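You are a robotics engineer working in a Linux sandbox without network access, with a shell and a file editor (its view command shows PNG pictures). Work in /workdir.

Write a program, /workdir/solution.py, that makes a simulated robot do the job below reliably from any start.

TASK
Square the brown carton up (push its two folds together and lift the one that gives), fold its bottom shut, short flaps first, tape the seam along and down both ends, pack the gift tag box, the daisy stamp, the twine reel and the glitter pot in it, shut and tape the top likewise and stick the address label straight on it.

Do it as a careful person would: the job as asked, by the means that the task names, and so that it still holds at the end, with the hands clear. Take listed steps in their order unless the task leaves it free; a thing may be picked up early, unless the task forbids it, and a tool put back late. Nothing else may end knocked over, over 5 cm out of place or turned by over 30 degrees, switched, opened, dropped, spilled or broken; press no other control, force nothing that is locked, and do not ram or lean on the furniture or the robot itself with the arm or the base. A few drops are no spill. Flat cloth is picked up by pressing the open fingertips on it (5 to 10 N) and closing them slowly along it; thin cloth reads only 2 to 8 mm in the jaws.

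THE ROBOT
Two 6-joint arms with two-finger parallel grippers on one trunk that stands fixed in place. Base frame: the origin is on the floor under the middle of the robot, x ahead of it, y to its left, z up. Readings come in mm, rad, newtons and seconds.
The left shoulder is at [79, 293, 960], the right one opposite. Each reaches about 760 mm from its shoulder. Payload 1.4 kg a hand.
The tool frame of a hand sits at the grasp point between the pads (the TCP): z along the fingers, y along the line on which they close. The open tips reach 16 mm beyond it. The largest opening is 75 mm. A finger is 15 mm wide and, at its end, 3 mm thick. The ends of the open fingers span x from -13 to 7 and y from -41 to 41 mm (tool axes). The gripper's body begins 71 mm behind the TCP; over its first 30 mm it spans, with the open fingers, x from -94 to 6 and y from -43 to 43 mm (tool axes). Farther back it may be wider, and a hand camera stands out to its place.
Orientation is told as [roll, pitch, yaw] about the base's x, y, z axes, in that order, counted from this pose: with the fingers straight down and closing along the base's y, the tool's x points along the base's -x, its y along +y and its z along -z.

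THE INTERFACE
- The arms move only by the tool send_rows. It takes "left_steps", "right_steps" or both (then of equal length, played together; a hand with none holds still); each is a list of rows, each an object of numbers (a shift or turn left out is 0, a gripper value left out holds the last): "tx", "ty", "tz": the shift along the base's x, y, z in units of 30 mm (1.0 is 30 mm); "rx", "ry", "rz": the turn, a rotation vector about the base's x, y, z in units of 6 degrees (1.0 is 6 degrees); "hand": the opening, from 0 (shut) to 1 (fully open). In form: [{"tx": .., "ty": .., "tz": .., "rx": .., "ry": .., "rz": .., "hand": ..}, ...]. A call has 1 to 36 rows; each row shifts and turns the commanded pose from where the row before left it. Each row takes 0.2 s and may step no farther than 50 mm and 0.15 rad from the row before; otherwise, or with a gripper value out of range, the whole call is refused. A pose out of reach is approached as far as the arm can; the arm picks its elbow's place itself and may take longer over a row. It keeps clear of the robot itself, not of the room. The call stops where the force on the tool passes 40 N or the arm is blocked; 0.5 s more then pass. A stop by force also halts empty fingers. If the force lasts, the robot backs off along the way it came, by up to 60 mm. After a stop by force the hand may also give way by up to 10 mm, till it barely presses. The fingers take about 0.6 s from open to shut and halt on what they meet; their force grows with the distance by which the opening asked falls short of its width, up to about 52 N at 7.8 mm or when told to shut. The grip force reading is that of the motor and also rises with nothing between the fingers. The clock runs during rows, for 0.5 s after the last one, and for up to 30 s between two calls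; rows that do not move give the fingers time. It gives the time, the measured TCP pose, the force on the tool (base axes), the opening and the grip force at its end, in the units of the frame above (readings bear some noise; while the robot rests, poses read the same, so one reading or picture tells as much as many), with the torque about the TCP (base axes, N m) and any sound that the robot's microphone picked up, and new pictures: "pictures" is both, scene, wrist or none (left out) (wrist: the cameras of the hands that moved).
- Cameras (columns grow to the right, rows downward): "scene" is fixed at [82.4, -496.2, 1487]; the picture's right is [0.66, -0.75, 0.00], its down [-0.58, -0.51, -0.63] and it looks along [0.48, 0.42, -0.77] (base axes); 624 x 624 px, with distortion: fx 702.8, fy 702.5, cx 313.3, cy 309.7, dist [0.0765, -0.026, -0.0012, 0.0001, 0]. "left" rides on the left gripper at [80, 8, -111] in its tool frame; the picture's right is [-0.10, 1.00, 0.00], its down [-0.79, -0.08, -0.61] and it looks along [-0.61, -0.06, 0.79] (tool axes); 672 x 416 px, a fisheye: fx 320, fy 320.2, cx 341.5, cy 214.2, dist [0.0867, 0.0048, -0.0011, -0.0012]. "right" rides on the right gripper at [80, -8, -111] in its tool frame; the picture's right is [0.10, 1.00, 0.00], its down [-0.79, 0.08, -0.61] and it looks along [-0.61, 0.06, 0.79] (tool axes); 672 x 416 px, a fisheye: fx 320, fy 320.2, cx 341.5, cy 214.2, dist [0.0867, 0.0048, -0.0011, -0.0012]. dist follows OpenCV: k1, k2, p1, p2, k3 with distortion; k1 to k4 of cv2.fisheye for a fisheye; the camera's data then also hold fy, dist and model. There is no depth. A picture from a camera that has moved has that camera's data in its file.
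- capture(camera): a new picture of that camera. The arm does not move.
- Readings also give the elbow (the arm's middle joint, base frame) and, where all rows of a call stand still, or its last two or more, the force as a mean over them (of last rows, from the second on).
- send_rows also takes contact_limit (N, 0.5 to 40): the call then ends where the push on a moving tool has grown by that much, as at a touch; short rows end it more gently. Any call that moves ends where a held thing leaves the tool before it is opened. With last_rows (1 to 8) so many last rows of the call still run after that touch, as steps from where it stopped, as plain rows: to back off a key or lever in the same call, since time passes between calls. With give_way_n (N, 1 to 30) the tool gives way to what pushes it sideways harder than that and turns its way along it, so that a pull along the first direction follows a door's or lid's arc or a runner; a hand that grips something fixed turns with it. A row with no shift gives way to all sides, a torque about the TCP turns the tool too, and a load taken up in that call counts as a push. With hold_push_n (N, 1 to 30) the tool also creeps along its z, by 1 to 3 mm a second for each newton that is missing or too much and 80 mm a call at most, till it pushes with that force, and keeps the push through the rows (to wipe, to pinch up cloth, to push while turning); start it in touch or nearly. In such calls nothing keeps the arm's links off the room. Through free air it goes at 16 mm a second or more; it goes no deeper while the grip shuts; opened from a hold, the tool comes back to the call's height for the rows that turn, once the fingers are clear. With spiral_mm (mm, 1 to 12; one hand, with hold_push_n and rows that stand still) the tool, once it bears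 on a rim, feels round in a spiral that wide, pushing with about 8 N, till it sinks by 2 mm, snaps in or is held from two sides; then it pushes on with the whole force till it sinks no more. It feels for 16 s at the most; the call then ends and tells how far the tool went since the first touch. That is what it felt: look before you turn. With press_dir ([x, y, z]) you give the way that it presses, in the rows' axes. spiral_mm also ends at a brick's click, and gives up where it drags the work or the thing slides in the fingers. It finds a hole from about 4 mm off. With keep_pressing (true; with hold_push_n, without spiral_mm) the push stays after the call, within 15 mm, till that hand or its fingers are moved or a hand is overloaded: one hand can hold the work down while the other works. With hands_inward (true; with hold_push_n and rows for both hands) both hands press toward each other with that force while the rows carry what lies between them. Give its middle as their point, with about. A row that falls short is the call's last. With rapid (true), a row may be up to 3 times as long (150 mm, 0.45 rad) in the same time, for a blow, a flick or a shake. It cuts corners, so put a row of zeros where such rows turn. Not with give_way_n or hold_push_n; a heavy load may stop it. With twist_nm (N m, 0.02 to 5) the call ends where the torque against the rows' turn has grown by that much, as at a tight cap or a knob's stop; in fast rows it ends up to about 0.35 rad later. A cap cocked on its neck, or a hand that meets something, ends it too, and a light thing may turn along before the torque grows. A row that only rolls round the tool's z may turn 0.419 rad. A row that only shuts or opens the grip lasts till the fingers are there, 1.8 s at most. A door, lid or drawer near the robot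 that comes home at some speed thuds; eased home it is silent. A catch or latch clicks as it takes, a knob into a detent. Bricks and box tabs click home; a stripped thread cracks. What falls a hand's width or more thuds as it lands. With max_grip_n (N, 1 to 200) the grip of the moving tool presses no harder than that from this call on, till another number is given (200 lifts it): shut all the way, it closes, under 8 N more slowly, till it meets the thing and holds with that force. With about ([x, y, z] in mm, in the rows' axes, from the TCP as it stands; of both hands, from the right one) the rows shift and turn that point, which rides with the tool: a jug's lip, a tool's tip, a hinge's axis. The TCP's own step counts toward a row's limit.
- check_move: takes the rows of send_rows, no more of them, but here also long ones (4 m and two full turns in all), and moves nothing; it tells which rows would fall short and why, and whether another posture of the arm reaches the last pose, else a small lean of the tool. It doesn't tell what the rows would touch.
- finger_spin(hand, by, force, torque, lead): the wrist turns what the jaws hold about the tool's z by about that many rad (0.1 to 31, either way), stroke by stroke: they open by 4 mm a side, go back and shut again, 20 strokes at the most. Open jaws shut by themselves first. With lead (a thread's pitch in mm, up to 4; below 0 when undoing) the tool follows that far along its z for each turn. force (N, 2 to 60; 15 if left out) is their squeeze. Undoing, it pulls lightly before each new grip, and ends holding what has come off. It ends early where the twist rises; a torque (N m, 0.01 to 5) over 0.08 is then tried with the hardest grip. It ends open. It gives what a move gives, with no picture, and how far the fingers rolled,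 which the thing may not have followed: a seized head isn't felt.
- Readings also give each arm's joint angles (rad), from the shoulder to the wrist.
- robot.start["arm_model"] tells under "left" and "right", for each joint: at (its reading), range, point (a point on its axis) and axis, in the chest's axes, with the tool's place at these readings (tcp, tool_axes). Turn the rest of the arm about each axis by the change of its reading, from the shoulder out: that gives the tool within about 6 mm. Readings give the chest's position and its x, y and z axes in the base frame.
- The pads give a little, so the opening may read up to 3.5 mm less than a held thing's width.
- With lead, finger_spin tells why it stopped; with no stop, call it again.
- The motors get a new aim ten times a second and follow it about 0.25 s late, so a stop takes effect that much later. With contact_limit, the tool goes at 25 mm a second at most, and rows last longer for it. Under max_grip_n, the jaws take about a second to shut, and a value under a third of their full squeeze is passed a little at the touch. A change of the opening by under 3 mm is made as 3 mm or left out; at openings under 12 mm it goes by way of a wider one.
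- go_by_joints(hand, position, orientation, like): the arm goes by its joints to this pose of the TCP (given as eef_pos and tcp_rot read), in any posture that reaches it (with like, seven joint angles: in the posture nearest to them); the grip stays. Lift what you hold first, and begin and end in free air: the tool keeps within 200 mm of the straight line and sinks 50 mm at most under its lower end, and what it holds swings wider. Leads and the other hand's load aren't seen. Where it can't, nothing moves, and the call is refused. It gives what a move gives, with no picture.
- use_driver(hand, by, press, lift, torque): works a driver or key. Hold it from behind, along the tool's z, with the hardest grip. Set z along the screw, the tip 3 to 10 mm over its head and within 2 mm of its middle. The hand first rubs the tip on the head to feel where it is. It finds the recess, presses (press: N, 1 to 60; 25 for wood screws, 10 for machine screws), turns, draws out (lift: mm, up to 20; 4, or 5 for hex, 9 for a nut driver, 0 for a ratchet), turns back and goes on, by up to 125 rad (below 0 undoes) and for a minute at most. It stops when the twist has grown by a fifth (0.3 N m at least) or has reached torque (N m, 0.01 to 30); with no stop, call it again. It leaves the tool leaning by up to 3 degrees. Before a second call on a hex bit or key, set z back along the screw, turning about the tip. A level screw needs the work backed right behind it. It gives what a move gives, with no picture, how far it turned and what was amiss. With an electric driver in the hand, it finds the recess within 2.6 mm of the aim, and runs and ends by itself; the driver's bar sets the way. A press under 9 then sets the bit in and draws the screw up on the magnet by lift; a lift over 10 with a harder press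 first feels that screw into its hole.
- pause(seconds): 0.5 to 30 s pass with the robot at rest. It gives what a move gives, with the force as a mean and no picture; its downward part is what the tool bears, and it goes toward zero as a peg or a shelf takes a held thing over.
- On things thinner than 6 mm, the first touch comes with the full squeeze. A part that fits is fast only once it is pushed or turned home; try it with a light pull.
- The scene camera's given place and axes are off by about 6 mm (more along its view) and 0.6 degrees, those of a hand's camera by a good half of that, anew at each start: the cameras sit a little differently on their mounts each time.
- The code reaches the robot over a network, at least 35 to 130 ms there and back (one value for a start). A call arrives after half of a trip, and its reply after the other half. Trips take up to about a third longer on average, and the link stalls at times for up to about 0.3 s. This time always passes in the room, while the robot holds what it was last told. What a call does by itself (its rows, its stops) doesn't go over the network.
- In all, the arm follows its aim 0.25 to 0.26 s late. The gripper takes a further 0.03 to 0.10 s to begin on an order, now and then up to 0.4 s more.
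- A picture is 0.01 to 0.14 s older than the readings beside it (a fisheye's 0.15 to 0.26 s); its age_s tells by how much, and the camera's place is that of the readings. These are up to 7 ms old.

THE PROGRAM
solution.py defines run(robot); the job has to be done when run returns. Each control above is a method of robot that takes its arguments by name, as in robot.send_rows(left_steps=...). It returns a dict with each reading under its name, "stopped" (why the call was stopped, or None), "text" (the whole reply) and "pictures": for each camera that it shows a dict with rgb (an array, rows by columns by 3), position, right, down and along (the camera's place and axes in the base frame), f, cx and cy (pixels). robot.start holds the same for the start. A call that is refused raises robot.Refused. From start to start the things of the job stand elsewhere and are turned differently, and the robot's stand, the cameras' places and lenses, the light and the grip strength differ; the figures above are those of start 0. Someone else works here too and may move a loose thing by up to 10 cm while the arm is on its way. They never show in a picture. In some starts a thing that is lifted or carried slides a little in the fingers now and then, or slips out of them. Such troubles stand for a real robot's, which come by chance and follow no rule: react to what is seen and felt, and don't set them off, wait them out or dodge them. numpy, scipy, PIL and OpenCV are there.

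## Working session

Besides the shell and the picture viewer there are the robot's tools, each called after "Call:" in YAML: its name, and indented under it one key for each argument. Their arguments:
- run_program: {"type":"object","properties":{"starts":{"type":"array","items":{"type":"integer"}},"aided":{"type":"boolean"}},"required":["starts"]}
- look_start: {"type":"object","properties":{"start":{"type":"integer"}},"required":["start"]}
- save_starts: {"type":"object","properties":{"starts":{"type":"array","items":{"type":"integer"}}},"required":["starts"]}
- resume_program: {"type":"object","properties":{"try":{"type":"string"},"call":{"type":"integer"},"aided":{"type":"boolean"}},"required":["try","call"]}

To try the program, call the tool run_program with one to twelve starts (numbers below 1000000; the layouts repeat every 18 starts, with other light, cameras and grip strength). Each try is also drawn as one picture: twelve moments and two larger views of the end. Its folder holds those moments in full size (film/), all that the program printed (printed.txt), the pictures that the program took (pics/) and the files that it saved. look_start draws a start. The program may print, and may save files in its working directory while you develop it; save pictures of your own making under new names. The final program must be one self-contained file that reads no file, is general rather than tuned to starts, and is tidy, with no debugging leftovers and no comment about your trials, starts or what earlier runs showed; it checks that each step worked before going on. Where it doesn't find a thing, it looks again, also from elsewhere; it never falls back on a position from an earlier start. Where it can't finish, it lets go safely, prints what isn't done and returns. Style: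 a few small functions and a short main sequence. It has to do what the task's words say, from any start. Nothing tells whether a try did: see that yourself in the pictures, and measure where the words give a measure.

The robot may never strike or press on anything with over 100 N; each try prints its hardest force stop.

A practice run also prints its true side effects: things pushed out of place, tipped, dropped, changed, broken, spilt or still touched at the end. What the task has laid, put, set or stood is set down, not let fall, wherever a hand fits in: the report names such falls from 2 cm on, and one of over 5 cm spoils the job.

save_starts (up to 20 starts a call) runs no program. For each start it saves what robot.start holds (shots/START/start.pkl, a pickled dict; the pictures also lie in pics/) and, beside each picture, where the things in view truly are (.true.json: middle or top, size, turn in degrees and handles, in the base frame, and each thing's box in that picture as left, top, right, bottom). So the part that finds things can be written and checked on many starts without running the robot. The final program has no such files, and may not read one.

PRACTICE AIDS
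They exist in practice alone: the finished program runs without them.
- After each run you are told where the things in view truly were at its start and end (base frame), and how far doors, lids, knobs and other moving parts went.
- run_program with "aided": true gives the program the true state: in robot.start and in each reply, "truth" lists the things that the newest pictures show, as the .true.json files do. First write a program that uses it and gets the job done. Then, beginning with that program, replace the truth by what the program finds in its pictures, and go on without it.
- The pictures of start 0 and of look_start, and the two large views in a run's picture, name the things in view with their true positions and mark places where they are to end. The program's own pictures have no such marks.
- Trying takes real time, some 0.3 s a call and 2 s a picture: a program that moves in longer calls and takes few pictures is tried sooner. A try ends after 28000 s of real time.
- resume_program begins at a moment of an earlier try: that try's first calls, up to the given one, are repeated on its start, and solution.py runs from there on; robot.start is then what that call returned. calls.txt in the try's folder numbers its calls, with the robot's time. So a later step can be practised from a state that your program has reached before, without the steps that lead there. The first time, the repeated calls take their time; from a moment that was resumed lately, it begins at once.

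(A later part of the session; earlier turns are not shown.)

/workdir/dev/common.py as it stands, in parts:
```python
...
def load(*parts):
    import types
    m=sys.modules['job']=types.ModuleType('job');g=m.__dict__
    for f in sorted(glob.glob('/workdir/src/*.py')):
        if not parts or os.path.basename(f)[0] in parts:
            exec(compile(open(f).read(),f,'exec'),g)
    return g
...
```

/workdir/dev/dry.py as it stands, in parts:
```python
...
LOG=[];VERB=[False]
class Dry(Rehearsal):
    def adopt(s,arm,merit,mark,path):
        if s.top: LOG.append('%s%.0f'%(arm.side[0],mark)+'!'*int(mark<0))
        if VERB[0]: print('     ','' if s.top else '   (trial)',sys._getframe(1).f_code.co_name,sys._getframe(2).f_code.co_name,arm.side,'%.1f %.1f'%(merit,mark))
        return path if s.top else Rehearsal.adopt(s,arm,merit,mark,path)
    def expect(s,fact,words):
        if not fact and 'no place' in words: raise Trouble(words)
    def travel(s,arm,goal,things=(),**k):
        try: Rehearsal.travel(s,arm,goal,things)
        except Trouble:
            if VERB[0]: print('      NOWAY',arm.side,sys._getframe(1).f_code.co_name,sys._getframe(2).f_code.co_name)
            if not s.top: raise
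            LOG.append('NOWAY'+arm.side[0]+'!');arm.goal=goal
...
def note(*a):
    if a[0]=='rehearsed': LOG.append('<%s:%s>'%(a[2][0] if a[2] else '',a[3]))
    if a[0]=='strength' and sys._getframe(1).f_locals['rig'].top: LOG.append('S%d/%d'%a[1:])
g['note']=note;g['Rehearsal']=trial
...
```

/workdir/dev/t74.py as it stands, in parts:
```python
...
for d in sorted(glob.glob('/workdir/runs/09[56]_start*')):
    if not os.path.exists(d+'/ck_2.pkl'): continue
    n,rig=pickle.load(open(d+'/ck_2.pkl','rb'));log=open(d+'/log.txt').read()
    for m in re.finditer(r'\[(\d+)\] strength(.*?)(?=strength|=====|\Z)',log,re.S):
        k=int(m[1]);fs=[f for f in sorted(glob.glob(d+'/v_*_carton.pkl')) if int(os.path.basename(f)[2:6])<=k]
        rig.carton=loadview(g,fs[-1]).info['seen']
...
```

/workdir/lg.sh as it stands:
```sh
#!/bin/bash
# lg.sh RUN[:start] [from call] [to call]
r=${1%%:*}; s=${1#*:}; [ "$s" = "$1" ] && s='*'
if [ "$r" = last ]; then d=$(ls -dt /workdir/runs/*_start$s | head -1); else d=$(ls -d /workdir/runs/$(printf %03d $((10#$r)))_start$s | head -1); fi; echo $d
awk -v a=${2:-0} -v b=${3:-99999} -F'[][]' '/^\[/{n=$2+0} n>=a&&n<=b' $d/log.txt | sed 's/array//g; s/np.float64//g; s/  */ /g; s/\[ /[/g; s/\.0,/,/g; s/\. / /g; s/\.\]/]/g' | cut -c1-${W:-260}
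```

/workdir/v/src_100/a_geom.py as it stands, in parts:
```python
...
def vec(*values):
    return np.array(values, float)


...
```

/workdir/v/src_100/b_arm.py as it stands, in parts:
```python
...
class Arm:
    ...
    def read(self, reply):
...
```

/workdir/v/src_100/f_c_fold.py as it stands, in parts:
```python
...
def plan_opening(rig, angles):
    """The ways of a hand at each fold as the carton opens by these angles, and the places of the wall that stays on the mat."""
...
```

```bash
cd /workdir/dev && cat common.py | head -40; cat ck.py | head -30; cat > eo.py <<'E'
from common import *
import re,glob
g=load();globals().update({k:v for k,v in g.items() if k[:2]!='__'})
g['note']=lambda *a:None
import types
MOD=sys.modules['job']=types.ModuleType('job')
for n in ('Rig','Arm','Carton','View','Rehearsal'): setattr(MOD,n,g[n])
def contact(R,front,sign):
    c=vec(*itertools.product((-7.5,7.5),(-3,3),[0]))@(front[:3,:3].T@R).T
    h=c[:,2]-c[:,2].min();o=np.argsort(-sign*c[:,1])
    return 'h %.1f (next %.1f, %.1f behind)'%(h[o[0]],h[o[1]],abs(c[o[0],1]-c[o[1],1]))
for d in sorted(glob.glob('../runs/09[56]_start*')+glob.glob('../runs/100_start*')):
    if not os.path.exists(d+'/ck_2.pkl'): continue
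    n,rig=pickle.load(open(d+'/ck_2.pkl','rb'));rig.robot=None;rig.least=-99
    L=open(d+'/log.txt').read().split('\n')
    for i,l in enumerate(L):
        if '] strength' in l:
            k=int(l[1:l.index(']')])
            f=[x for x in sorted(glob.glob(d+'/v_*_carton.pkl')) if int(os.path.basename(x)[2:6])<=k][-1]
            rig.carton=pickle.load(open(f,'rb'))['seen']
            if rig.carton.shear>-80: continue
            opens=[]
            for m in L[i+1:]:
                if '] strength' in m or 'TROUBLE' in m or '=====' in m: break
                if ' open ' in m: opens.append(float(m.split()[-1]))
            res='slip' if opens and min(opens[:4])<300 else 'OPEN%d'%((len(opens)-4)//2) if opens and min(opens)<300 else 'fail%d'%(len(opens)//2-1)
            plans,fronts=plan_opening(rig,vec(2, 2, 2, 3, 5, 12, 24, 35, 48, 62, 78, 97, 70, 45, 25))
            Rl,Rr=(fronts[0,:3,:3].T@plans[a][4][:3,:3] for a in rig.arms)
            print(d[8:],k,l.split('strength')[1],res,'| L z',Rl[:,2].round(2),contact(plans[rig.left][4][:3,:3],fronts[0],-1),'| R z',Rr[:,2].round(2),'x',Rr[:,0].round(2),'deep' if rig.right.point[2]<0 else '')
E
python3 eo.py
```

```text
import sys,glob,pickle,json,os
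sys.path.insert(0,'/workdir')
def load(*parts):
    import types
    m=sys.modules['job']=types.ModuleType('job');g=m.__dict__
    for f in sorted(glob.glob('/workdir/src/*.py')):
        if not parts or os.path.basename(f)[0] in parts:
            exec(compile(open(f).read(),f,'exec'),g)
    return g
import numpy as np,cv2
def start(s): return pickle.load(open(f'/workdir/shots/{s}/start.pkl','rb'))
def truth(s):
    seen={}
    for c in ['scene','left','right']:
        for t in json.load(open(f'/workdir/shots/{s}/pics/000_{c}.true.json'))['things']: seen[t['name']]=t
    return seen
def pic(path):
    d=json.load(open(path[:-4]+'.json')); d['rgb']=cv2.imread(path)[...,::-1].copy(); return d
def save(name,im,f=1):
    if im.ndim==2: im=np.dstack([im]*3)
    if f!=1: im=cv2.resize(im,None,fx=f,fy=f,interpolation=cv2.INTER_CUBIC if f>1 else cv2.INTER_AREA)
    cv2.imwrite('/workdir/v/'+name+'.png',np.clip(im,0,255).astype(np.uint8)[...,::-1])
def grid(ims,cols):
    h=max(i.shape[0] for i in ims);w=max(i.shape[1] for i in ims)
    ims=[np.pad(i if i.ndim==3 else np.dstack([i]*3),((0,h-i.shape[0]),(0,w-i.shape[1]),(0,0))) for i in ims]
    while len(ims)%cols: ims.append(ims[0]*0)
    return np.vstack([np.hstack(ims[i:i+cols]) for i in range(0,len(ims),cols)])
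np.set_printoptions(precision=2,suppress=True,linewidth=160)
def lastrun(): return sorted(glob.glob('/workdir/runs/*'),key=os.path.getmtime)[-1]
def snapview(View,run,k):
    d=lastrun() if run=='last' else '/workdir/runs/'+run
    s=pickle.load(open(sorted(glob.glob(d+'/s_*.pkl'))[k],'rb')); v=View.__new__(View); v.__dict__.update(s['view']); v.info=s; return v
def rundir(r):
    r,s=(str(r).split(':')+['*'])[:2]
    return sorted(glob.glob('/workdir/runs/%s_start%s'%('*' if r=='last' else '%03d'%int(r),s)),key=os.path.getmtime)[-1]
def loadview(g,f):
    s=pickle.load(open(f,'rb'));v=g['View'].__new__(g['View']);vars(v).update(s['view']);v.info=s
    v.rgb=cv2.imdecode(v.rgb,1)[...,::-1].copy();v.clear=np.float32(cv2.imdecode(v.clear,0)/255);return v
from dry import *
def from_ck(run,k):
    n,real=pickle.load(open(rundir(run)+f'/ck_{k}.pkl','rb'))
    rig=Dry.__new__(Dry);vars(rig).update(vars(real));rig.robot=None;rig.top=True;rig.worst=99
    return rig
if __name__=='__main__':
    rig=from_ck(sys.argv[1],sys.argv[2]);VERB[0]=len(sys.argv)>4
    print('carton',fmt(rig.carton.T),'gun',fmt(rig.places['gun']),'leaflet',fmt(inv(rig.mat)@rig.places['leaflet']))
    try:
        for words,f in STEPS[int(sys.argv[2]):int(sys.argv[3])+1]: LOG.append('|'+f.__name__);f(rig)
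    except Trouble as e: print(e)
    print(' '.join(LOG))
095_start0 67  19.0 26.0 OPEN1 | L z [ 0.2  -0.64 -0.74] h 7.6 (next 3.7, 0.0 behind) | R z [ 0.   -0.17 -0.98] x [-0.17  0.97 -0.17] 
095_start1 90  22.0 27.0 OPEN3 | L z [ 0.14 -0.57 -0.81] h 7.7 (next 3.0, 3.2 behind) | R z [-0.   -0.17 -0.98] x [-0.    0.98 -0.17] 
095_start10 83  22.0 26.0 fail3 | L z [ 0.14 -0.57 -0.81] h 6.0 (next 3.4, 0.0 behind) | R z [-0.   -0.31 -0.95] x [-0.    0.95 -0.31] 
095_start10 108  22.0 26.0 OPEN1 | L z [ 0.15 -0.5  -0.85] h 5.6 (next 3.0, 0.0 behind) | R z [ 0.   -0.17 -0.98] x [-0.    0.98 -0.17] 
095_start11 96  22.0 22.0 OPEN1 | L z [ 0.13 -0.64 -0.75] h 6.4 (next 3.8, 0.0 behind) | R z [ 0.   -0.31 -0.95] x [ 0.    0.95 -0.31] 
095_start15 90  23.0 22.0 fail1 | L z [ 0.2  -0.64 -0.74] h 7.6 (next 3.7, 0.0 behind) | R z [ 0.   -0.31 -0.95] x [-0.    0.95 -0.31] 
095_start16 66  22.0 23.0 OPEN1 | L z [ 0.07 -0.57 -0.82] h 4.7 (next 3.4, 0.0 behind) | R z [ 0.   -0.31 -0.95] x [-0.    0.95 -0.31] 
095_start2 71  25.0 29.0 OPEN1 | L z [ 0.3  -0.5  -0.81] h 7.9 (next 2.8, 0.0 behind) | R z [ 0.17 -0.17 -0.97] x [ 0.03  0.98 -0.17] 
095_start3 87  25.0 25.0 OPEN1 | L z [ 0.14 -0.57 -0.81] h 6.0 (next 3.4, 0.0 behind) | R z [ 0.   -0.17 -0.98] x [-0.    0.98 -0.17] 
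095_start6 67  22.0 22.0 OPEN1 | L z [ 0.14 -0.57 -0.81] h 6.0 (next 3.4, 0.0 behind) | R z [-0.   -0.31 -0.95] x [ 0.    0.95 -0.31] 
095_start7 88  22.0 27.0 OPEN1 | L z [ 0.21 -0.57 -0.79] h 7.2 (next 3.3, 0.0 behind) | R z [ 0.   -0.17 -0.98] x [-0.    0.98 -0.17] 
095_start8 66  19.0 23.0 fail1 | L z [ 0.21 -0.57 -0.79] h 7.2 (next 3.3, 0.0 behind) | R z [ 0.   -0.31 -0.95] x [ 0.    0.95 -0.31] 
095_start9 93  23.0 29.0 fail1 | L z [ 0.21 -0.57 -0.79] h 3.3 (next 7.2, 0.0 behind) | R z [-0.   -0.31 -0.95] x [ 0.    0.95 -0.31] 
096_start0 67  19.0 26.0 OPEN1 | L z [ 0.2  -0.64 -0.74] h 3.7 (next 7.6, 0.0 behind) | R z [-0.   -0.17 -0.98] x [-0.17  0.97 -0.17] 
096_start1 86  19.0 29.0 OPEN1 | L z [ 0.43 -0.5  -0.75] h 10.1 (next 2.6, 0.0 behind) | R z [-0.   -0.17 -0.98] x [ 0.    0.98 -0.17] 
096_start10 86  22.0 25.0 OPEN1 | L z [ 0.07 -0.57 -0.82] h 4.7 (next 3.4, 0.0 behind) | R z [ 0.08 -0.31 -0.95] x [ 0.03  0.95 -0.31] 
096_start11 156  23.0 19.0 fail-1 | L z [ 0.07 -0.64 -0.76] h 5.1 (next 3.8, 0.0 behind) | R z [ 0.   -0.31 -0.95] x [ 0.    0.95 -0.31] 
096_start15 88  22.0 19.0 OPEN1 | L z [ 0.13 -0.64 -0.75] h 6.4 (next 3.8, 0.0 behind) | R z [-0.   -0.31 -0.95] x [-0.    0.95 -0.31] 
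096_start17 67  22.0 23.0 OPEN1 | L z [ 0.07 -0.57 -0.82] h 4.7 (next 3.4, 0.0 behind) | R z [ 0.   -0.31 -0.95] x [-0.    0.95 -0.31] 
096_start3 67  18.0 22.0 fail3 | L z [ 0.3  -0.5  -0.81] h 9.0 (next 2.2, 3.4 behind) | R z [-0.   -0.17 -0.98] x [ 0.    0.98 -0.17] 
096_start3 116  23.0 25.0 OPEN1 | L z [ 0.21 -0.57 -0.79] h 7.2 (next 3.3, 0.0 behind) | R z [-0.   -0.31 -0.95] x [ 0.    0.95 -0.31] 
096_start7 88  18.0 25.0 fail3 | L z [ 0.3  -0.5  -0.81] h 7.9 (next 2.8, 0.0 behind) | R z [-0.   -0.31 -0.95] x [ 0.    0.95 -0.31] 
096_start7 114  18.0 24.0 fail-1 | L z [ 0.3  -0.5  -0.81] h 2.8 (next 7.9, 0.0 behind) | R z [-0.   -0.31 -0.95] x [ 0.    0.95 -0.31] 
096_start7 132  18.0 24.0 OPEN2 | L z [ 0.3  -0.5  -0.81] h 2.8 (next 7.9, 0.0 behind) | R z [-0.   -0.31 -0.95] x [ 0.    0.95 -0.31] 
096_start8 66  19.0 23.0 OPEN1 | L z [ 0.21 -0.57 -0.79] h 7.2 (next 3.3, 0.0 behind) | R z [ 0.   -0.31 -0.95] x [-0.    0.95 -0.31] 
096_start9 91  24.0 28.0 OPEN1 | L z [ 0.21 -0.57 -0.79] h 7.2 (next 3.3, 0.0 behind) | R z [ 0.   -0.17 -0.98] x [ 0.    0.98 -0.17] 
100_start0 67  19.0 26.0 slip | L z [ 0.2  -0.64 -0.74] h 7.6 (next 3.7, 0.0 behind) | R z [-0.   -0.17 -0.98] x [-0.17  0.97 -0.17] 
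100_start0 123  23.0 22.0 slip | L z [ 0.13 -0.64 -0.75] h 6.4 (next 3.8, 0.0 behind) | R z [ 0.   -0.31 -0.95] x [ 0.    0.95 -0.31] 
100_start1 88  19.0 29.0 fail1 | L z [ 0.37 -0.5  -0.78] h 9.9 (next 2.0, 3.4 behind) | R z [ 0.   -0.17 -0.98] x [-0.    0.98 -0.17] 
100_start1 131  20.0 26.0 slip | L z [ 0.21 -0.57 -0.79] h 8.7 (next 2.8, 3.2 behind) | R z [-0.   -0.31 -0.95] x [-0.    0.95 -0.31] 
100_start1 182  19.0 26.0 slip | L z [ 0.28 -0.57 -0.77] h 9.6 (next 2.6, 3.2 behind) | R z [-0.   -0.31 -0.95] x [ 0.    0.95 -0.31] 
100_start10 103  23.0 25.0 slip | L z [ 0.07 -0.57 -0.82] h 4.7 (next 3.4, 0.0 behind) | R z [ 0.08 -0.31 -0.95] x [ 0.03  0.95 -0.31] 
100_start10 153  20.0 24.0 slip | L z [ 0.21 -0.57 -0.79] h 7.2 (next 3.3, 0.0 behind) | R z [ 0.08 -0.31 -0.95] x [ 0.03  0.95 -0.31] 
100_start12 147  27.0 29.0 OPEN1 | L z [ 0.22 -0.5  -0.84] h 6.8 (next 2.9, 0.0 behind) | R z [ 0.   -0.17 -0.98] x [ 0.    0.98 -0.17] 
100_start15 155  22.0 21.0 fail6 | L z [ 0.13 -0.64 -0.75] h 3.8 (next 6.4, 0.0 behind) | R z [-0.   -0.31 -0.95] x [ 0.    0.95 -0.31] 
100_start15 186  22.0 21.0 slip | L z [ 0.13 -0.64 -0.75] h 6.4 (next 3.8, 0.0 behind) | R z [-0.   -0.31 -0.95] x [ 0.    0.95 -0.31] 
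100_start17 67  22.0 23.0 OPEN5 | L z [ 0.07 -0.57 -0.82] h 4.7 (next 3.4, 0.0 behind) | R z [-0.   -0.31 -0.95] x [ 0.    0.95 -0.31] 
100_start2 71  25.0 29.0 OPEN2 | L z [ 0.3  -0.5  -0.81] h 7.9 (next 2.8, 0.0 behind) | R z [ 0.17 -0.17 -0.97] x [ 0.03  0.98 -0.17] 
100_start3 67  18.0 22.0 fail6 | L z [ 0.3  -0.5  -0.81] h 9.0 (next 2.2, 3.4 behind) | R z [ 0.   -0.17 -0.98] x [ 0.    0.98 -0.17] 
100_start3 98  17.0 22.0 fail6 | L z [ 0.38 -0.42 -0.82] h 2.3 (next 8.6, 0.0 behind) | R z [-0.   -0.17 -0.98] x [ 0.    0.98 -0.17] 
100_start3 152  23.0 25.0 slip | L z [ 0.21 -0.57 -0.79] h 7.2 (next 3.3, 0.0 behind) | R z [ 0.   -0.17 -0.98] x [-0.    0.98 -0.17] 
100_start3 206  24.0 26.0 OPEN1 | L z [ 0.21 -0.57 -0.79] h 7.2 (next 3.3, 0.0 behind) | R z [-0.   -0.17 -0.98] x [ 0.    0.98 -0.17] 
100_start4 90  17.0 29.0 slip | L z [ 0.22 -0.5  -0.84] h 6.8 (next 2.9, 0.0 behind) | R z [ 0.   -0.17 -0.98] x [-0.17  0.97 -0.17] 
100_start4 142  22.0 29.0 OPEN1 | L z [ 0.21 -0.57 -0.79] h 7.2 (next 3.3, 0.0 behind) | R z [-0.   -0.17 -0.98] x [-0.    0.98 -0.17] 
100_start7 91  19.0 26.0 OPEN1 | L z [ 0.22 -0.5  -0.84] h 2.9 (next 6.8, 0.0 behind) | R z [-0.   -0.17 -0.98] x [ 0.    0.98 -0.17] 
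100_start8 66  19.0 23.0 slip | L z [ 0.21 -0.57 -0.79] h 7.2 (next 3.3, 0.0 behind) | R z [-0.   -0.31 -0.95] x [ 0.    0.95 -0.31] 
100_start9 67  20.0 29.0 OPEN3 | L z [ 0.3  -0.5  -0.81] h 7.9 (next 2.8, 0.0 behind) | R z [ 0.   -0.17 -0.98] x [-0.34  0.93 -0.16] 
```

```bash
cd /workdir && F="fit\|CHECKP\|approach\| [lr] \["; W=170 ./lg.sh 100:4 284 | grep -v "$F" | head -30; W=170 ./lg.sh 100:17 236 | grep -v "$F" | head -30;  W=170 ./lg.sh 100:3 1095 | grep -v "$F" | head -30; W=170 ./lg.sh 100:7 986 | grep -v "$F" | head -30; grep -h "gun" runs/100_start{2,9,12,3,7}/log.txt | grep "find\|width" | cut -c1-120
```

```text
/workdir/runs/100_start4
[284] located [458.2 -118 867 ] shear -0.8 moved [5.5 0.7] err [12.1 -4.7 1 ] -1.4 tilt 90 flaps [114 90 0 0] lb94 rb92 lw87
[284] ===== fold the bottom's long flaps
[285] located [458.3 -118 867 ] shear -0.8 moved [0.1 0 ] err [12.1 -4.8 1 ] -1.3 tilt 90 flaps [114 90 0 0] lb94 rb92 lw87
[285] rehearsed trial [0] 3.6
[285] plan left 104.5 11.4 fold_longs/shift/hold
[291] pinched [2.6]
[297] located [460.7 -116.6 867 ] shear -1.6 moved [4.6 0.7] err [13.4 -4.6 1 ] -1.3 tilt 90 flaps [114 90 0 0] lb94 rb92 lw87
[298] plan right 101.8 9.2 fold_longs/ready_gun/swing_gun/take_gun/reach_for/way_to
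[300] find gun scene score 0.19 moved [70.7 16.2] err [-59.2 -33.7] -16.9
[300] TROUBLE the gun is not to be seen persist/fold_longs/ready_gun/swing_gun/take_gun/reach_for/expect
[301] [397 -170 866] -38.0 90 lb94 rb92 lw87 trouble
[308] located [460.6 -116.4 867 ] shear -1.6 moved [0.3 0.1] err [13.2 -4.2 1 ] -1.5 tilt 90 flaps [114 90 0 0] lb94 lw87
[308] rehearsed trial [0] 3.6
[309] plan right 101.8 9.2 fold_longs/ready_gun/swing_gun/take_gun/reach_for/way_to
[312] find gun scene score 0.19 moved [69.2 15.4] err [-57.7 -33.5] -16.1
[312] TROUBLE the gun is not to be seen persist/fold_longs/ready_gun/swing_gun/take_gun/reach_for/expect
[313] [397 -170 866] -38.0 90 rb92 trouble
[320] located [460.7 -116.4 867 ] shear -1.6 moved [0.1 0 ] err [13.2 -4.2 1 ] -1.5 tilt 90 flaps [114 90 0 0] lb94 lw87
[320] rehearsed trial [0] 3.6
[321] plan right 101.8 9.2 fold_longs/ready_gun/swing_gun/take_gun/reach_for/way_to
[326] find gun scene score 0.19 moved [68 15.4] err [-56.5 -33.2] -16.2
[326] TROUBLE the gun is not to be seen persist/fold_longs/ready_gun/swing_gun/take_gun/reach_for/expect
[327] [397 -170 866] -38.0 90 rb92 trouble
[334] located [460.7 -116.5 867 ] shear -1.6 moved [0.1 0 ] err [13.2 -4.3 1 ] -1.5 tilt 90 flaps [114 90 0 0] lb94 lw87
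[334] rehearsed trial [0] 3.6
[335] plan right 101.8 9.2 fold_longs/ready_gun/swing_gun/take_gun/reach_for/way_to
[341] find gun scene score 0.18 moved [68.8 15.5] err [-57.1 -33.9] -16.2
[341] TROUBLE the gun is not to be seen persist/fold_longs/ready_gun/swing_gun/take_gun/reach_for/expect
[342] [397 -170 866] -38.0 90 rb92 trouble
/workdir/runs/100_start17
[236] located [416.5 -109 867 ] shear -1.4 moved [2.4 0.6] err [3.3 8.3 1 ] 0.2 tilt 90 flaps [117 87 0 0] lb89 rb87 lw87
[236] ===== fold the bottom's long flaps
[237] located [416.4 -109.1 867 ] shear -1.4 moved [0.1 0 ] err [3.3 8.2 1 ] 0.2 tilt 90 flaps [117 87 0 0] lb89 rb87 lw87
[237] rehearsed trial [0] 4.1
[237] plan left 104.5 11.4 fold_longs/shift/hold
[243] pinched [2.5]
[249] located [458.5 -123.2 867 ] shear -1.7 moved [1.8 1.3] err [4.9 10 1 ] 0.5 tilt 90 flaps [117 87 0 0] lb89 rb87 lw87
[250] plan right 102.0 9.0 fold_longs/ready_gun/swing_gun/take_gun/reach_for/way_to
[254] find gun scene score 0.00 moved [22.7 33.9] err [6.9 31.1] -33.2
[254] TROUBLE the gun is not to be seen persist/fold_longs/ready_gun/swing_gun/take_gun/reach_for/expect
[255] [402 -190 866] -41.0 90 lb89 rb87 lw87 trouble
[262] located [458.4 -123.2 867 ] shear -1.7 moved [0.1 0.1] err [4.9 9.9 1 ] 0.6 tilt 90 flaps [117 87 0 0] lw87
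[262] rehearsed trial [0] 4.1
[263] plan right 102.0 9.0 fold_longs/ready_gun/swing_gun/take_gun/reach_for/way_to
[265] find gun scene score 0.00 moved [23.1 34.5] err [7.1 31.5] -33.9
[265] TROUBLE the gun is not to be seen persist/fold_longs/ready_gun/swing_gun/take_gun/reach_for/expect
[266] [402 -190 866] -41.0 90 rb87 trouble
[273] located [458.4 -123.2 867 ] shear -1.7 moved [0 0] err [4.9 9.9 1 ] 0.6 tilt 90 flaps [117 87 0 0] lw87
[273] rehearsed trial [0] 4.1
[274] plan right 102.0 9.0 fold_longs/ready_gun/swing_gun/take_gun/reach_for/way_to
[276] find gun scene score 0.00 moved [22.6 33.8] err [6.9 31 ] -33.1
[276] TROUBLE the gun is not to be seen persist/fold_longs/ready_gun/swing_gun/take_gun/reach_for/expect
[277] [402 -190 866] -41.0 90 rb87 trouble
[284] located [458.4 -123.2 867 ] shear -1.7 moved [0 0] err [4.9 10 1 ] 0.6 tilt 90 flaps [117 87 0 0] lw87
[284] rehearsed trial [0] 4.1
[285] plan right 102.0 9.0 fold_longs/ready_gun/swing_gun/take_gun/reach_for/way_to
[287] find gun scene score 0.00 moved [22.6 33.8] err [7 31] -33.1
[287] TROUBLE the gun is not to be seen persist/fold_longs/ready_gun/swing_gun/take_gun/reach_for/expect
[288] [402 -190 866] -41.0 90 rb87 trouble
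/workdir/runs/100_start3
[1105] [524 -40 792] -39.0 90 labelled
[1105] ===== put the tape gun back
[1106] find gun scene score 0.64 moved [4 1.2]
[1107] plan right 101.9 8.9 return_gun/swing_gun/take_gun/reach_for/way_to
[1110] find gun scene score 0.00 moved [1.3 1.6] err [9.7 -2.2] 0.6
[1110] TROUBLE the gun is not to be seen persist/return_gun/swing_gun/take_gun/reach_for/expect
[1111] [524 -40 792] -39.0 90 rt90 bt90 trouble
[1119] find gun scene score 0.65 moved [0 0.1]
[1120] plan right 101.9 8.9 return_gun/swing_gun/take_gun/reach_for/way_to
[1123] find gun scene score 0.00 moved [1.2 1.6] err [9.7 -2.1] 0.7
[1123] TROUBLE the gun is not to be seen persist/return_gun/swing_gun/take_gun/reach_for/expect
[1124] [524 -40 792] -39.0 90 rt90 bt90 trouble
/workdir/runs/100_start7
[986] [528 -94 792] -43.0 90 labelled
[986] ===== put the tape gun back
[987] find gun scene score 0.76 moved [2 1]
[988] plan right 99.1 6.1 return_gun/swing_gun/take_gun/reach_for/way_to
[995] find gun scene score 0.00 moved [2.8 4.4] err [9.2 -1 ] 3.4
[995] TROUBLE the gun is not to be seen persist/return_gun/swing_gun/take_gun/reach_for/expect
[996] [528 -94 792] -43.0 90 rt90 bt90 trouble
[1004] find gun scene score 0.76 moved [0.1 0 ]
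[1005] plan right 99.1 6.1 return_gun/swing_gun/take_gun/reach_for/way_to
[1012] find gun scene score 0.00 moved [7.3 10.9] err [1.3 5.3] -12.0
[1012] TROUBLE the gun is not to be seen persist/return_gun/swing_gun/take_gun/reach_for/expect
[1013] [528 -94 792] -43.0 90 rt90 bt90 trouble
[1021] find gun scene score 0.76 moved [0 0.1]
[1022] plan right 99.1 6.1 return_gun/swing_gun/take_gun/reach_for/way_to
[1029] find gun scene score 0.00 moved [2.8 4.2] err [9.2 -1 ] 3.2
[1029] TROUBLE the gun is not to be seen persist/return_gun/swing_gun/take_gun/reach_for/expect
[1030] [528 -94 792] -43.0 90 rt90 bt90 trouble
[1038] find gun scene score 0.76 moved [0 0]
[1039] plan right 99.1 6.1 return_gun/swing_gun/take_gun/reach_for/way_to
[1043] find gun scene score 0.00 moved [2.7 3.9] err [9.1 -1 ] 2.9
[1043] TROUBLE the gun is not to be seen persist/return_gun/swing_gun/take_gun/reach_for/expect
[1044] [528 -94 792] -43.0 90 rt90 bt90 trouble
[60] find gun scene score 0.81 moved [37.3 12.7]
[251] find gun hand score 0.62 moved [8.4 0.6] err [-7.8 -0.8] -0.2
[253] gun width 21.8 -2.533091391701729e-15
[263] find gun scene score 0.82 moved [10.1  2. ]
[320] find gun hand score 0.89 moved [1.2 0.4] err [0.3 0.8] -0.2
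[322] gun width 22.0 1.0185610151087063e-14
[60] find gun scene score 0.62 moved [13.1  9.9]
[247] find gun hand score 0.63 moved [2.2 0.3] err [-4.  -1.5] -0.3
[249] gun width 21.8 -1.0731410366043973e-15
[258] find gun scene score 0.47 moved [6.5 1.1]
[315] find gun hand score 0.81 moved [1.8 0.5] err [-0.  -1.4] -1.1
[320] gun width 22.0 -1.1252861344522955e-15
[60] find gun scene score 0.79 moved [27.4  7.9]
[348] find gun hand score 0.63 moved [6.6 0.2] err [ 3.4 -8.4] -0.7
[353] gun width 21.8 -2.6500055381772077e-16
[362] find gun scene score 0.80 moved [8.2 3. ]
[425] find gun hand score 0.87 moved [3.2 2.8] err [11.4 -5.9] -1.6
[430] gun width 22.0 7.997797073769026e-16
[60] find gun scene score 0.71 moved [33.8 15.8]
[387] find gun scene score 0.73 moved [0.3 0.1] err [ 8.7 -3.4] 0.8
[389] gun width 21.9 5.077637436490811e-16
[398] find gun scene score 0.65 moved [0.6 0.8]
[454] find gun hand score 0.84 moved [3.2 0.5] err [ 8.6 -4.7] -1.1
[456] gun width 21.9 6.520090787696271e-16
[955] find gun hand score 0.86 moved [2.4 1.2] err [ 9.2 -4.4] -1.2
[958] gun width 21.9 1.7308748794037586e-14
[1106] find gun scene score 0.64 moved [4.  1.2]
[1110] find gun scene score 0.00 moved [1.3 1.6] err [ 9.7 -2.2] 0.6
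[1119] find gun scene score 0.65 moved [0.  0.1]
[1123] find gun scene score 0.00 moved [1.2 1.6] err [ 9.7 -2.1] 0.7
[60] find gun scene score 0.80 moved [36.9  1.9]
[254] find gun scene score 0.68 moved [0.1 0.4] err [ 6.4 -2.1] 1.0
[259] gun width 22.0 -3.042673617504905e-16
[267] find gun scene score 0.69 moved [3.7 0.6]
[324] find gun hand score 0.88 moved [1.7 0.3] err [ 7. -1.] -0.7
[327] gun width 22.0 1.6461361104260254e-14
[343] find gun hand score 0.76 moved [39.7  9. ] err [9.  0.7] -0.6
[346] find gun hand score 0.87 moved [2.1 0. ] err [ 8.2 -1.2] -0.6
[349] gun width 22.0 -4.4515626203671134e-15
[844] find gun hand score 0.89 moved [1.1 0.3] err [8.9 1.1] -0.4
[849] gun width 22.0 -2.7222901245856446e-16
[987] find gun scene score 0.76 moved [2. 1.]
[995] find gun scene score 0.00 moved [2.8 4.4] err [ 9.2 -1. ] 3.4
[1004] find gun scene score 0.76 moved [0.1 0. ]
[1012] find gun scene score 0.00 moved [ 7.3 10.9] err [1.3 5.3] -12.0
[1021] find gun scene score 0.76 moved [0.  0.1]
[1029] find gun scene score 0.00 moved [2.8 4.2] err [ 9.2 -1. ] 3.2
[1038] find gun scene score 0.76 moved [0. 0.]
[1043] find gun scene score 0.00 moved [2.7 3.9] err [ 9.1 -1. ] 2.9
```

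```bash
cd /workdir && F="fit\|CHECKP\|approach\| [lr] \["; W=170 ./lg.sh 100:2 400 | grep -v "$F" | head -48; W=170 ./lg.sh 100:12 512 | grep -v "$F" | head -40;  W=170 ./lg.sh 100:9 405 | grep -v "$F" | head -28; grep -h "out of reach" runs/100_start{2,12,17}/trace.txt | cut -c1-700 | head -8
```

```text
/workdir/runs/100_start2
[401] located [450.5 -123.9 867 ] shear -2.2 moved [1.1 0.1] err [2.4 2.8 1 ] -0.6 tilt 90 flaps [90 90 90 90] 
[402] taped 1.0
[402] ===== turn the carton over
[403] located [450.5 -123.9 867 ] shear -2.1 moved [0 0] err [2.4 2.8 1 ] -0.6 tilt 90 flaps [90 90 90 90] 
[403] rehearsed trial [0] 1.8
[403] plan right 97.3 1.8 turn_over/tip_over
[403] plan left 76.7 4.8 turn_over/tip_over
[414] [397 -184 866] -39.0 90 bb90 fb90 lb90 rb90 lw88 0.0 [-1.5 -1.5 -1.7] [0.2 -0.5 -0.2]
[415] [397 -185 866] -39.0 90 bb90 fb90 lb90 rb90 lw88 0.0 [1.8 2.3 -2.7] [-0.9 -1.3 -0.8]
[416] [398 -183 866] -35.0 87 bb90 fb90 lb90 rb90 lw88 10.0 [3.4 -0.3 3.1] [0.6 -1.5 -2.9]
[417] [401 -181 866] -33.0 85 bb90 fb90 lb90 rb90 lw88 20.0 [0.9 -3.3 8.9] [1.3 -1 -8.9]
[418] [404 -177 866] -31.0 84 bb90 fb90 lb90 rb90 ft-3 lw88 30.0 [-3.5 -10.4 16.8] [2.9 1.5 -18.9]
[419] [407 -172 866] -30.0 83 bb90 fb90 lb90 rb90 ft-6 lw88 40.0 [-10.4 -19.8 24.8] [5.2 3.7 -27 ]
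[420] [410 -167 866] -30.0 84 bb90 fb90 lb90 rb90 ft-8 lw87 50.0 [-20.8 -30.2 27.8] [8.2 6.9 -32.8]
[421] [413 -161 866] -30.0 86 bb90 fb90 lb90 rb90 ft-8 lw87 60.0 [-33.2 -42 27.2] [11.5 13.5 -41.3]
[422] [407 -166 823] -35.0 35 fb90 bb90 lb90 rb90 lw87 70.0 [-30 -20.5 7.8] [4.6 4.3 -12.1]
[423] [409 -158 800] -33.0 24 fb90 bb90 rb90 lb90 lw87 76.0 [-18.6 -22.6 2.5] [5.5 10.9 12 ]
[424] [410 -169 806] -28.0 31 bb90 fb90 rb90 lb90 ft3 lw87 82.0 [-32.3 -32.1 -2.6] [8.9 15.9 4.6]
[425] [409 -175 807] -27.0 33 bb90 fb90 rb90 lb90 ft4 lw87 87.0 [-35.9 -36.1 -9.1] [5 9.1 3 ]
[426] [400 -199 810] -24.0 37 bb90 fb90 rb90 lb90 ft7 lw87 90.0 [-28.9 -26.4 -10.9] [3.2 6.2 3.4]
[427] [388 -217 816] -20.0 35 bb90 fb90 rb90 lb90 lw87 90.0 [-5.3 -7.8 2.7] [4.6 2.9 8 ]
[430] located [408.7 -204.5 818.5] shear 1.1 moved [117.8 12.5] err [12.2 54.3 29.3] -0.3 tilt 90 flaps [0 0 0 0] 
[430] plan left 99.2 4.9 turn_over/upright/stand_up
[438] pinched [0.0]
[438] TROUBLE the fingers missed the flap persist/turn_over/upright/stand_up/pinch/expect
[439] [392 -293 866] -9.0 90 bb90 rb90 lb90 fb90 lw87 trouble
[446] located [404.9 -239 818.5] shear 1.4 moved [34.7 2.1] err [14.7 53.7 29.3] -0.5 tilt 90 flaps [0 0 0 0] 
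[446] plan left 99.2 4.9 turn_over/upright/stand_up
[451] pinched [0.0]
[451] TROUBLE the fingers missed the flap persist/turn_over/upright/stand_up/pinch/expect
[452] [389 -329 866] -10.0 90 bb90 rb90 lb90 fb90 lw87 trouble
[460] TROUBLE the carton is not to be seen as it should stand persist/turn_over/locate/expect
[461] [390 -329 866] -9.0 90 lb90 lw87 trouble
/workdir/runs/100_start12
[513] located [456.8 -114.5 867 ] shear -3.1 moved [0.3 0.1] err [13 -2.6 1 ] 0.5 tilt 90 flaps [90 90 90 90] 
[514] taped 1.0
[514] ===== turn the carton over
[515] located [456.8 -114.6 867 ] shear -3.1 moved [0 0] err [13 -2.6 1 ] 0.5 tilt 90 flaps [90 90 90 90] 
[515] rehearsed trial [0] 3.0
[515] plan right 98.5 3.0 turn_over/tip_over
[515] plan left 76.6 4.8 turn_over/tip_over
[525] [396 -172 866] -36.0 90 bb90 fb90 lb90 rb90 lw88 0.0 [-0.6 0.1 -0.4] [-0.4 0.7 -1.7]
[526] [396 -174 867] -35.0 90 bb90 fb90 lb90 rb90 lw88 0.0 [2.9 4.2 -0.9] [-2.9 -0.6 -2.9]
[527] [398 -173 867] -32.0 90 bb90 fb90 lb90 rb90 lw88 10.0 [5.9 -0.6 9.5] [-1.5 -0.6 -5.1]
[528] [403 -170 866] -29.0 86 bb90 fb90 lb90 rb90 lw88 20.0 [3.5 -3.5 13.1] [-0.6 -0.1 -10.8]
[529] [408 -166 866] -28.0 85 bb90 fb90 lb90 rb90 ft-2 lw88 30.0 [-1.4 -11.6 25.6] [0.5 2 -21.3]
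[530] [410 -161 866] -28.0 86 bb90 fb90 lb90 rb90 ft-6 lw87 40.0 [-7.4 -21.6 36.7] [4.4 4.6 -31.2]
[531] [414 -155 866] -29.0 87 bb90 fb90 lb90 rb90 ft-6 lw87 50.0 [-17.5 -32.4 40.5] [8.6 8 -37.7]
[532] [418 -148 866] -29.0 90 bb90 fb90 lb90 rb90 ft-8 lw87 60.0 [-28.5 -48.8 43.8] [11.7 12.8 -47.1]
[533] [424 -139 866] -40.0 86 bb90 fb90 lb90 rb90 ft-7 lw87 70.0 [-60.2 -51.6 22 ] [10.5 13.3 -40.7]
[534] [397 -167 819] -26.0 38 bb90 fb90 rb90 lb90 ft4 lw87 76.0 [-22.8 -19.7 12.2] [1.8 10.2 3.1]
[535] [399 -164 812] -24.0 36 bb90 fb90 rb90 lb90 ft4 lw87 82.0 [-27.5 -29.2 4 ] [4.8 17.9 7 ]
[536] [399 -169 812] -24.0 38 bb90 fb90 rb90 lb90 ft7 lw87 87.0 [-31.8 -33.5 -2.8] [0.7 13.5 5.1]
[537] [390 -187 813] -24.0 39 bb90 fb90 rb90 lb90 ft7 lw87 90.0 [-26.2 -22.1 -9.8] [2.5 10.6 6 ]
[538] [380 -207 821] -21.0 37 bb90 fb90 rb90 lb90 lw87 90.0 [-5.7 -4.5 4.4] [-0.9 7.1 5.4]
[541] located [353.1 -111.2 818.6] shear -1.4 moved [117.1 22.7] err [26 -104.1 -50.1] 0.1 tilt 90 flaps [0 0 0 0] 
[541] plan left 97.0 2.0 turn_over/upright/stand_up
[547] pinched [0.0]
[547] TROUBLE the fingers missed the flap persist/turn_over/upright/stand_up/pinch/expect
[548] [335 -72 792] -3.0 90 fb90 lb90 bb90 lw87 trouble
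[556] TROUBLE the carton is not to be seen as it should stand persist/turn_over/locate/expect
[557] [335 -72 792] -3.0 90 trouble
[565] TROUBLE the carton is not to be seen as it should stand persist/turn_over/locate/expect
[566] [335 -72 792] -3.0 90 trouble
/workdir/runs/100_start9
[406] located [452.3 -117.7 867 ] shear -0.6 moved [0.7 0.2] err [-0.5 1.8 1 ] -0.9 tilt 90 flaps [90 90 90 90] 
[407] taped 1.0
[407] ===== turn the carton over
[408] located [452.3 -117.7 867 ] shear -0.6 moved [0 0] err [-0.5 1.8 1 ] -0.9 tilt 90 flaps [90 90 90 90] 
[408] rehearsed trial [0] 2.4
[408] plan right 97.9 2.4 turn_over/tip_over
[408] plan left 75.8 4.7 turn_over/tip_over
[418] [402 -177 866] -40.0 90 bb90 fb90 lb90 rb90 lw89 0.0 [-2.8 0.9 -1.9] [-1.6 -0.6 -2.9]
[419] [402 -178 866] -40.0 90 bb90 fb90 lb90 rb90 lw89 0.0 [0.8 3.6 0.1] [-1.9 -0.8 -3.5]
[420] [403 -178 866] -37.0 88 bb90 fb90 lb90 rb90 lw89 10.0 [4 -2.3 13.4] [1.3 -2.9 -5.7]
[421] [409 -179 866] -34.0 86 bb90 fb90 lb90 rb90 lw89 20.0 [-0.1 -7.3 16.2] [0.5 -3.1 -11.6]
[422] [411 -176 866] -34.0 86 bb90 fb90 lb90 rb90 ft-3 lw89 30.0 [-5.2 -15 28.5] [5.4 -5.2 -21.7]
[423] [413 -175 866] -35.0 86 bb90 fb90 lb90 rb90 ft-4 lw89 40.0 [-12.8 -23.9 35.8] [9.9 -2.4 -27.4]
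[424] [416 -172 866] -36.0 84 bb90 fb90 lb90 rb90 ft-5 lw89 50.0 [-23.2 -30.6 32 ] [13.2 1.6 -28.1]
[425] [418 -169 866] -37.0 83 bb90 fb90 lb90 rb90 ft-8 lw89 60.0 [-34 -39.2 31.1] [17.9 6 -33.7]
[426] [421 -176 809] -35.0 31 fb90 bb90 rb90 lb90 ft3 70.0 [-23.3 -19.9 13.6] [3 4.9 -4.5]
[427] [420 -173 799] -30.0 30 fb90 bb90 rb90 lb90 ft5 76.0 [-23.7 -27.2 10.9] [-0.6 15.6 7.6]
[428] [426 -167 797] -31.0 28 bb90 fb90 rb90 lb90 ft6 82.0 [-36.7 -31.1 -2.8] [3 21.7 3.4]
[429] [426 -167 797] -31.0 29 bb90 fb90 rb90 lb90 ft6 87.0 [-42.6 -35.3 -14.2] [-2.5 13.8 2.3]
[430] [416 -184 795] -30.0 29 bb90 fb90 rb90 lb90 ft7 90.0 [-34.9 -25.3 -19.9] [-1.7 10.7 2.4]
[431] [398 -199 800] -28.0 27 bb90 fb90 rb90 lb90 90.0 [-10.4 -7 -4.1] [4.3 4.7 7.9]
[435] TROUBLE the carton is not to be seen as it should stand persist/turn_over/locate/expect
[436] lb90 bb90 fb90 lw89 trouble
[444] TROUBLE the carton is not to be seen as it should stand persist/turn_over/locate/expect
[445] lb90 bb90 fb90 lw89 trouble
[453] TROUBLE the carton is not to be seen as it should stand persist/turn_over/locate/expect
[454] lb90 bb90 fb90 lw89 trouble
103 t=205.3 send_rows [('left_steps', 16)] square_up/square/pinch/approach/travel stopped=None L [369.4, 28.6, 1029.0] F[-0.9, 1.0, -0.2] w38.1 left hand out of reach, approached as far as the arm can: row 14 (row 14: the arm would meet the other arm; short by 4.0 mm and 0.0 rad)
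106 t=207.8 send_rows [('left_steps', 4)] withdraw/move stopped=None L [367.2, 31.2, 1041.0] F[-3.4, 5.7, -4.8] w60.9 left hand out of reach, approached as far as the arm can: row 2 (row 2: the arm would meet the other arm; short by 15.0 mm and 0.0 rad)
108 t=210.0 send_rows [('right_steps', 4)] withdraw/move stopped=None R [441.4, -123.2, 1025.7] F[2.7, 0.3, 0.4] w60.1 right hand out of reach, approached as far as the arm can: row 1 (row 1: the arm would meet the other arm; short by 7.0 mm and 0.017 rad)
111 t=218.7 send_rows [('left_steps', 15)] square_up/square/pinch/approach/travel stopped=None L [342.0, 14.6, 1049.6] F[-3.2, 2.8, -2.6] w37.0 left hand out of reach, approached as far as the arm can: row 13 (row 13: the arm would meet the other arm; short by 12.0 mm and 0.052 rad)
114 t=221.8 send_rows [('left_steps', 4)] withdraw/move stopped=None L [336.4, 17.8, 1087.0] F[-2.5, 3.9, -4.2] w59.0 left hand out of reach, approached as far as the arm can: row 3 (row 3: the arm would meet the other arm; short by 4.0 mm and 0.0 rad)
117 t=229.1 send_rows [('right_steps', 4)] withdraw/move stopped=None R [437.3, -124.1, 1078.2] F[-1.3, -1.3, -1.2] w60.1 right hand out of reach, approached as far as the arm can: row 4 (row 4: joint 4 at its end (1 is at the shoulder); short by 14.0 mm and 0.0 rad)
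179 t=353.3 send_rows [('left_steps', 17)] square_up/square/pinch/approach/travel stopped=None L [347.1, 35.8, 1031.8] F[0.3, 0.0, 2.1] w38.1 left hand out of reach, approached as far as the arm can: row 14 (row 14: the arm would meet the other arm; short by 4.0 mm and 0.0 rad)
182 t=355.6 send_rows [('left_steps', 4)] withdraw/move stopped=None L [346.1, 36.2, 1041.5] F[-1.0, 1.9, -0.4] w60.9 left hand out of reach, approached as far as the arm can: row 1 (row 1: the arm would meet the other arm; short by 4.0 mm and 0.0 rad)
```

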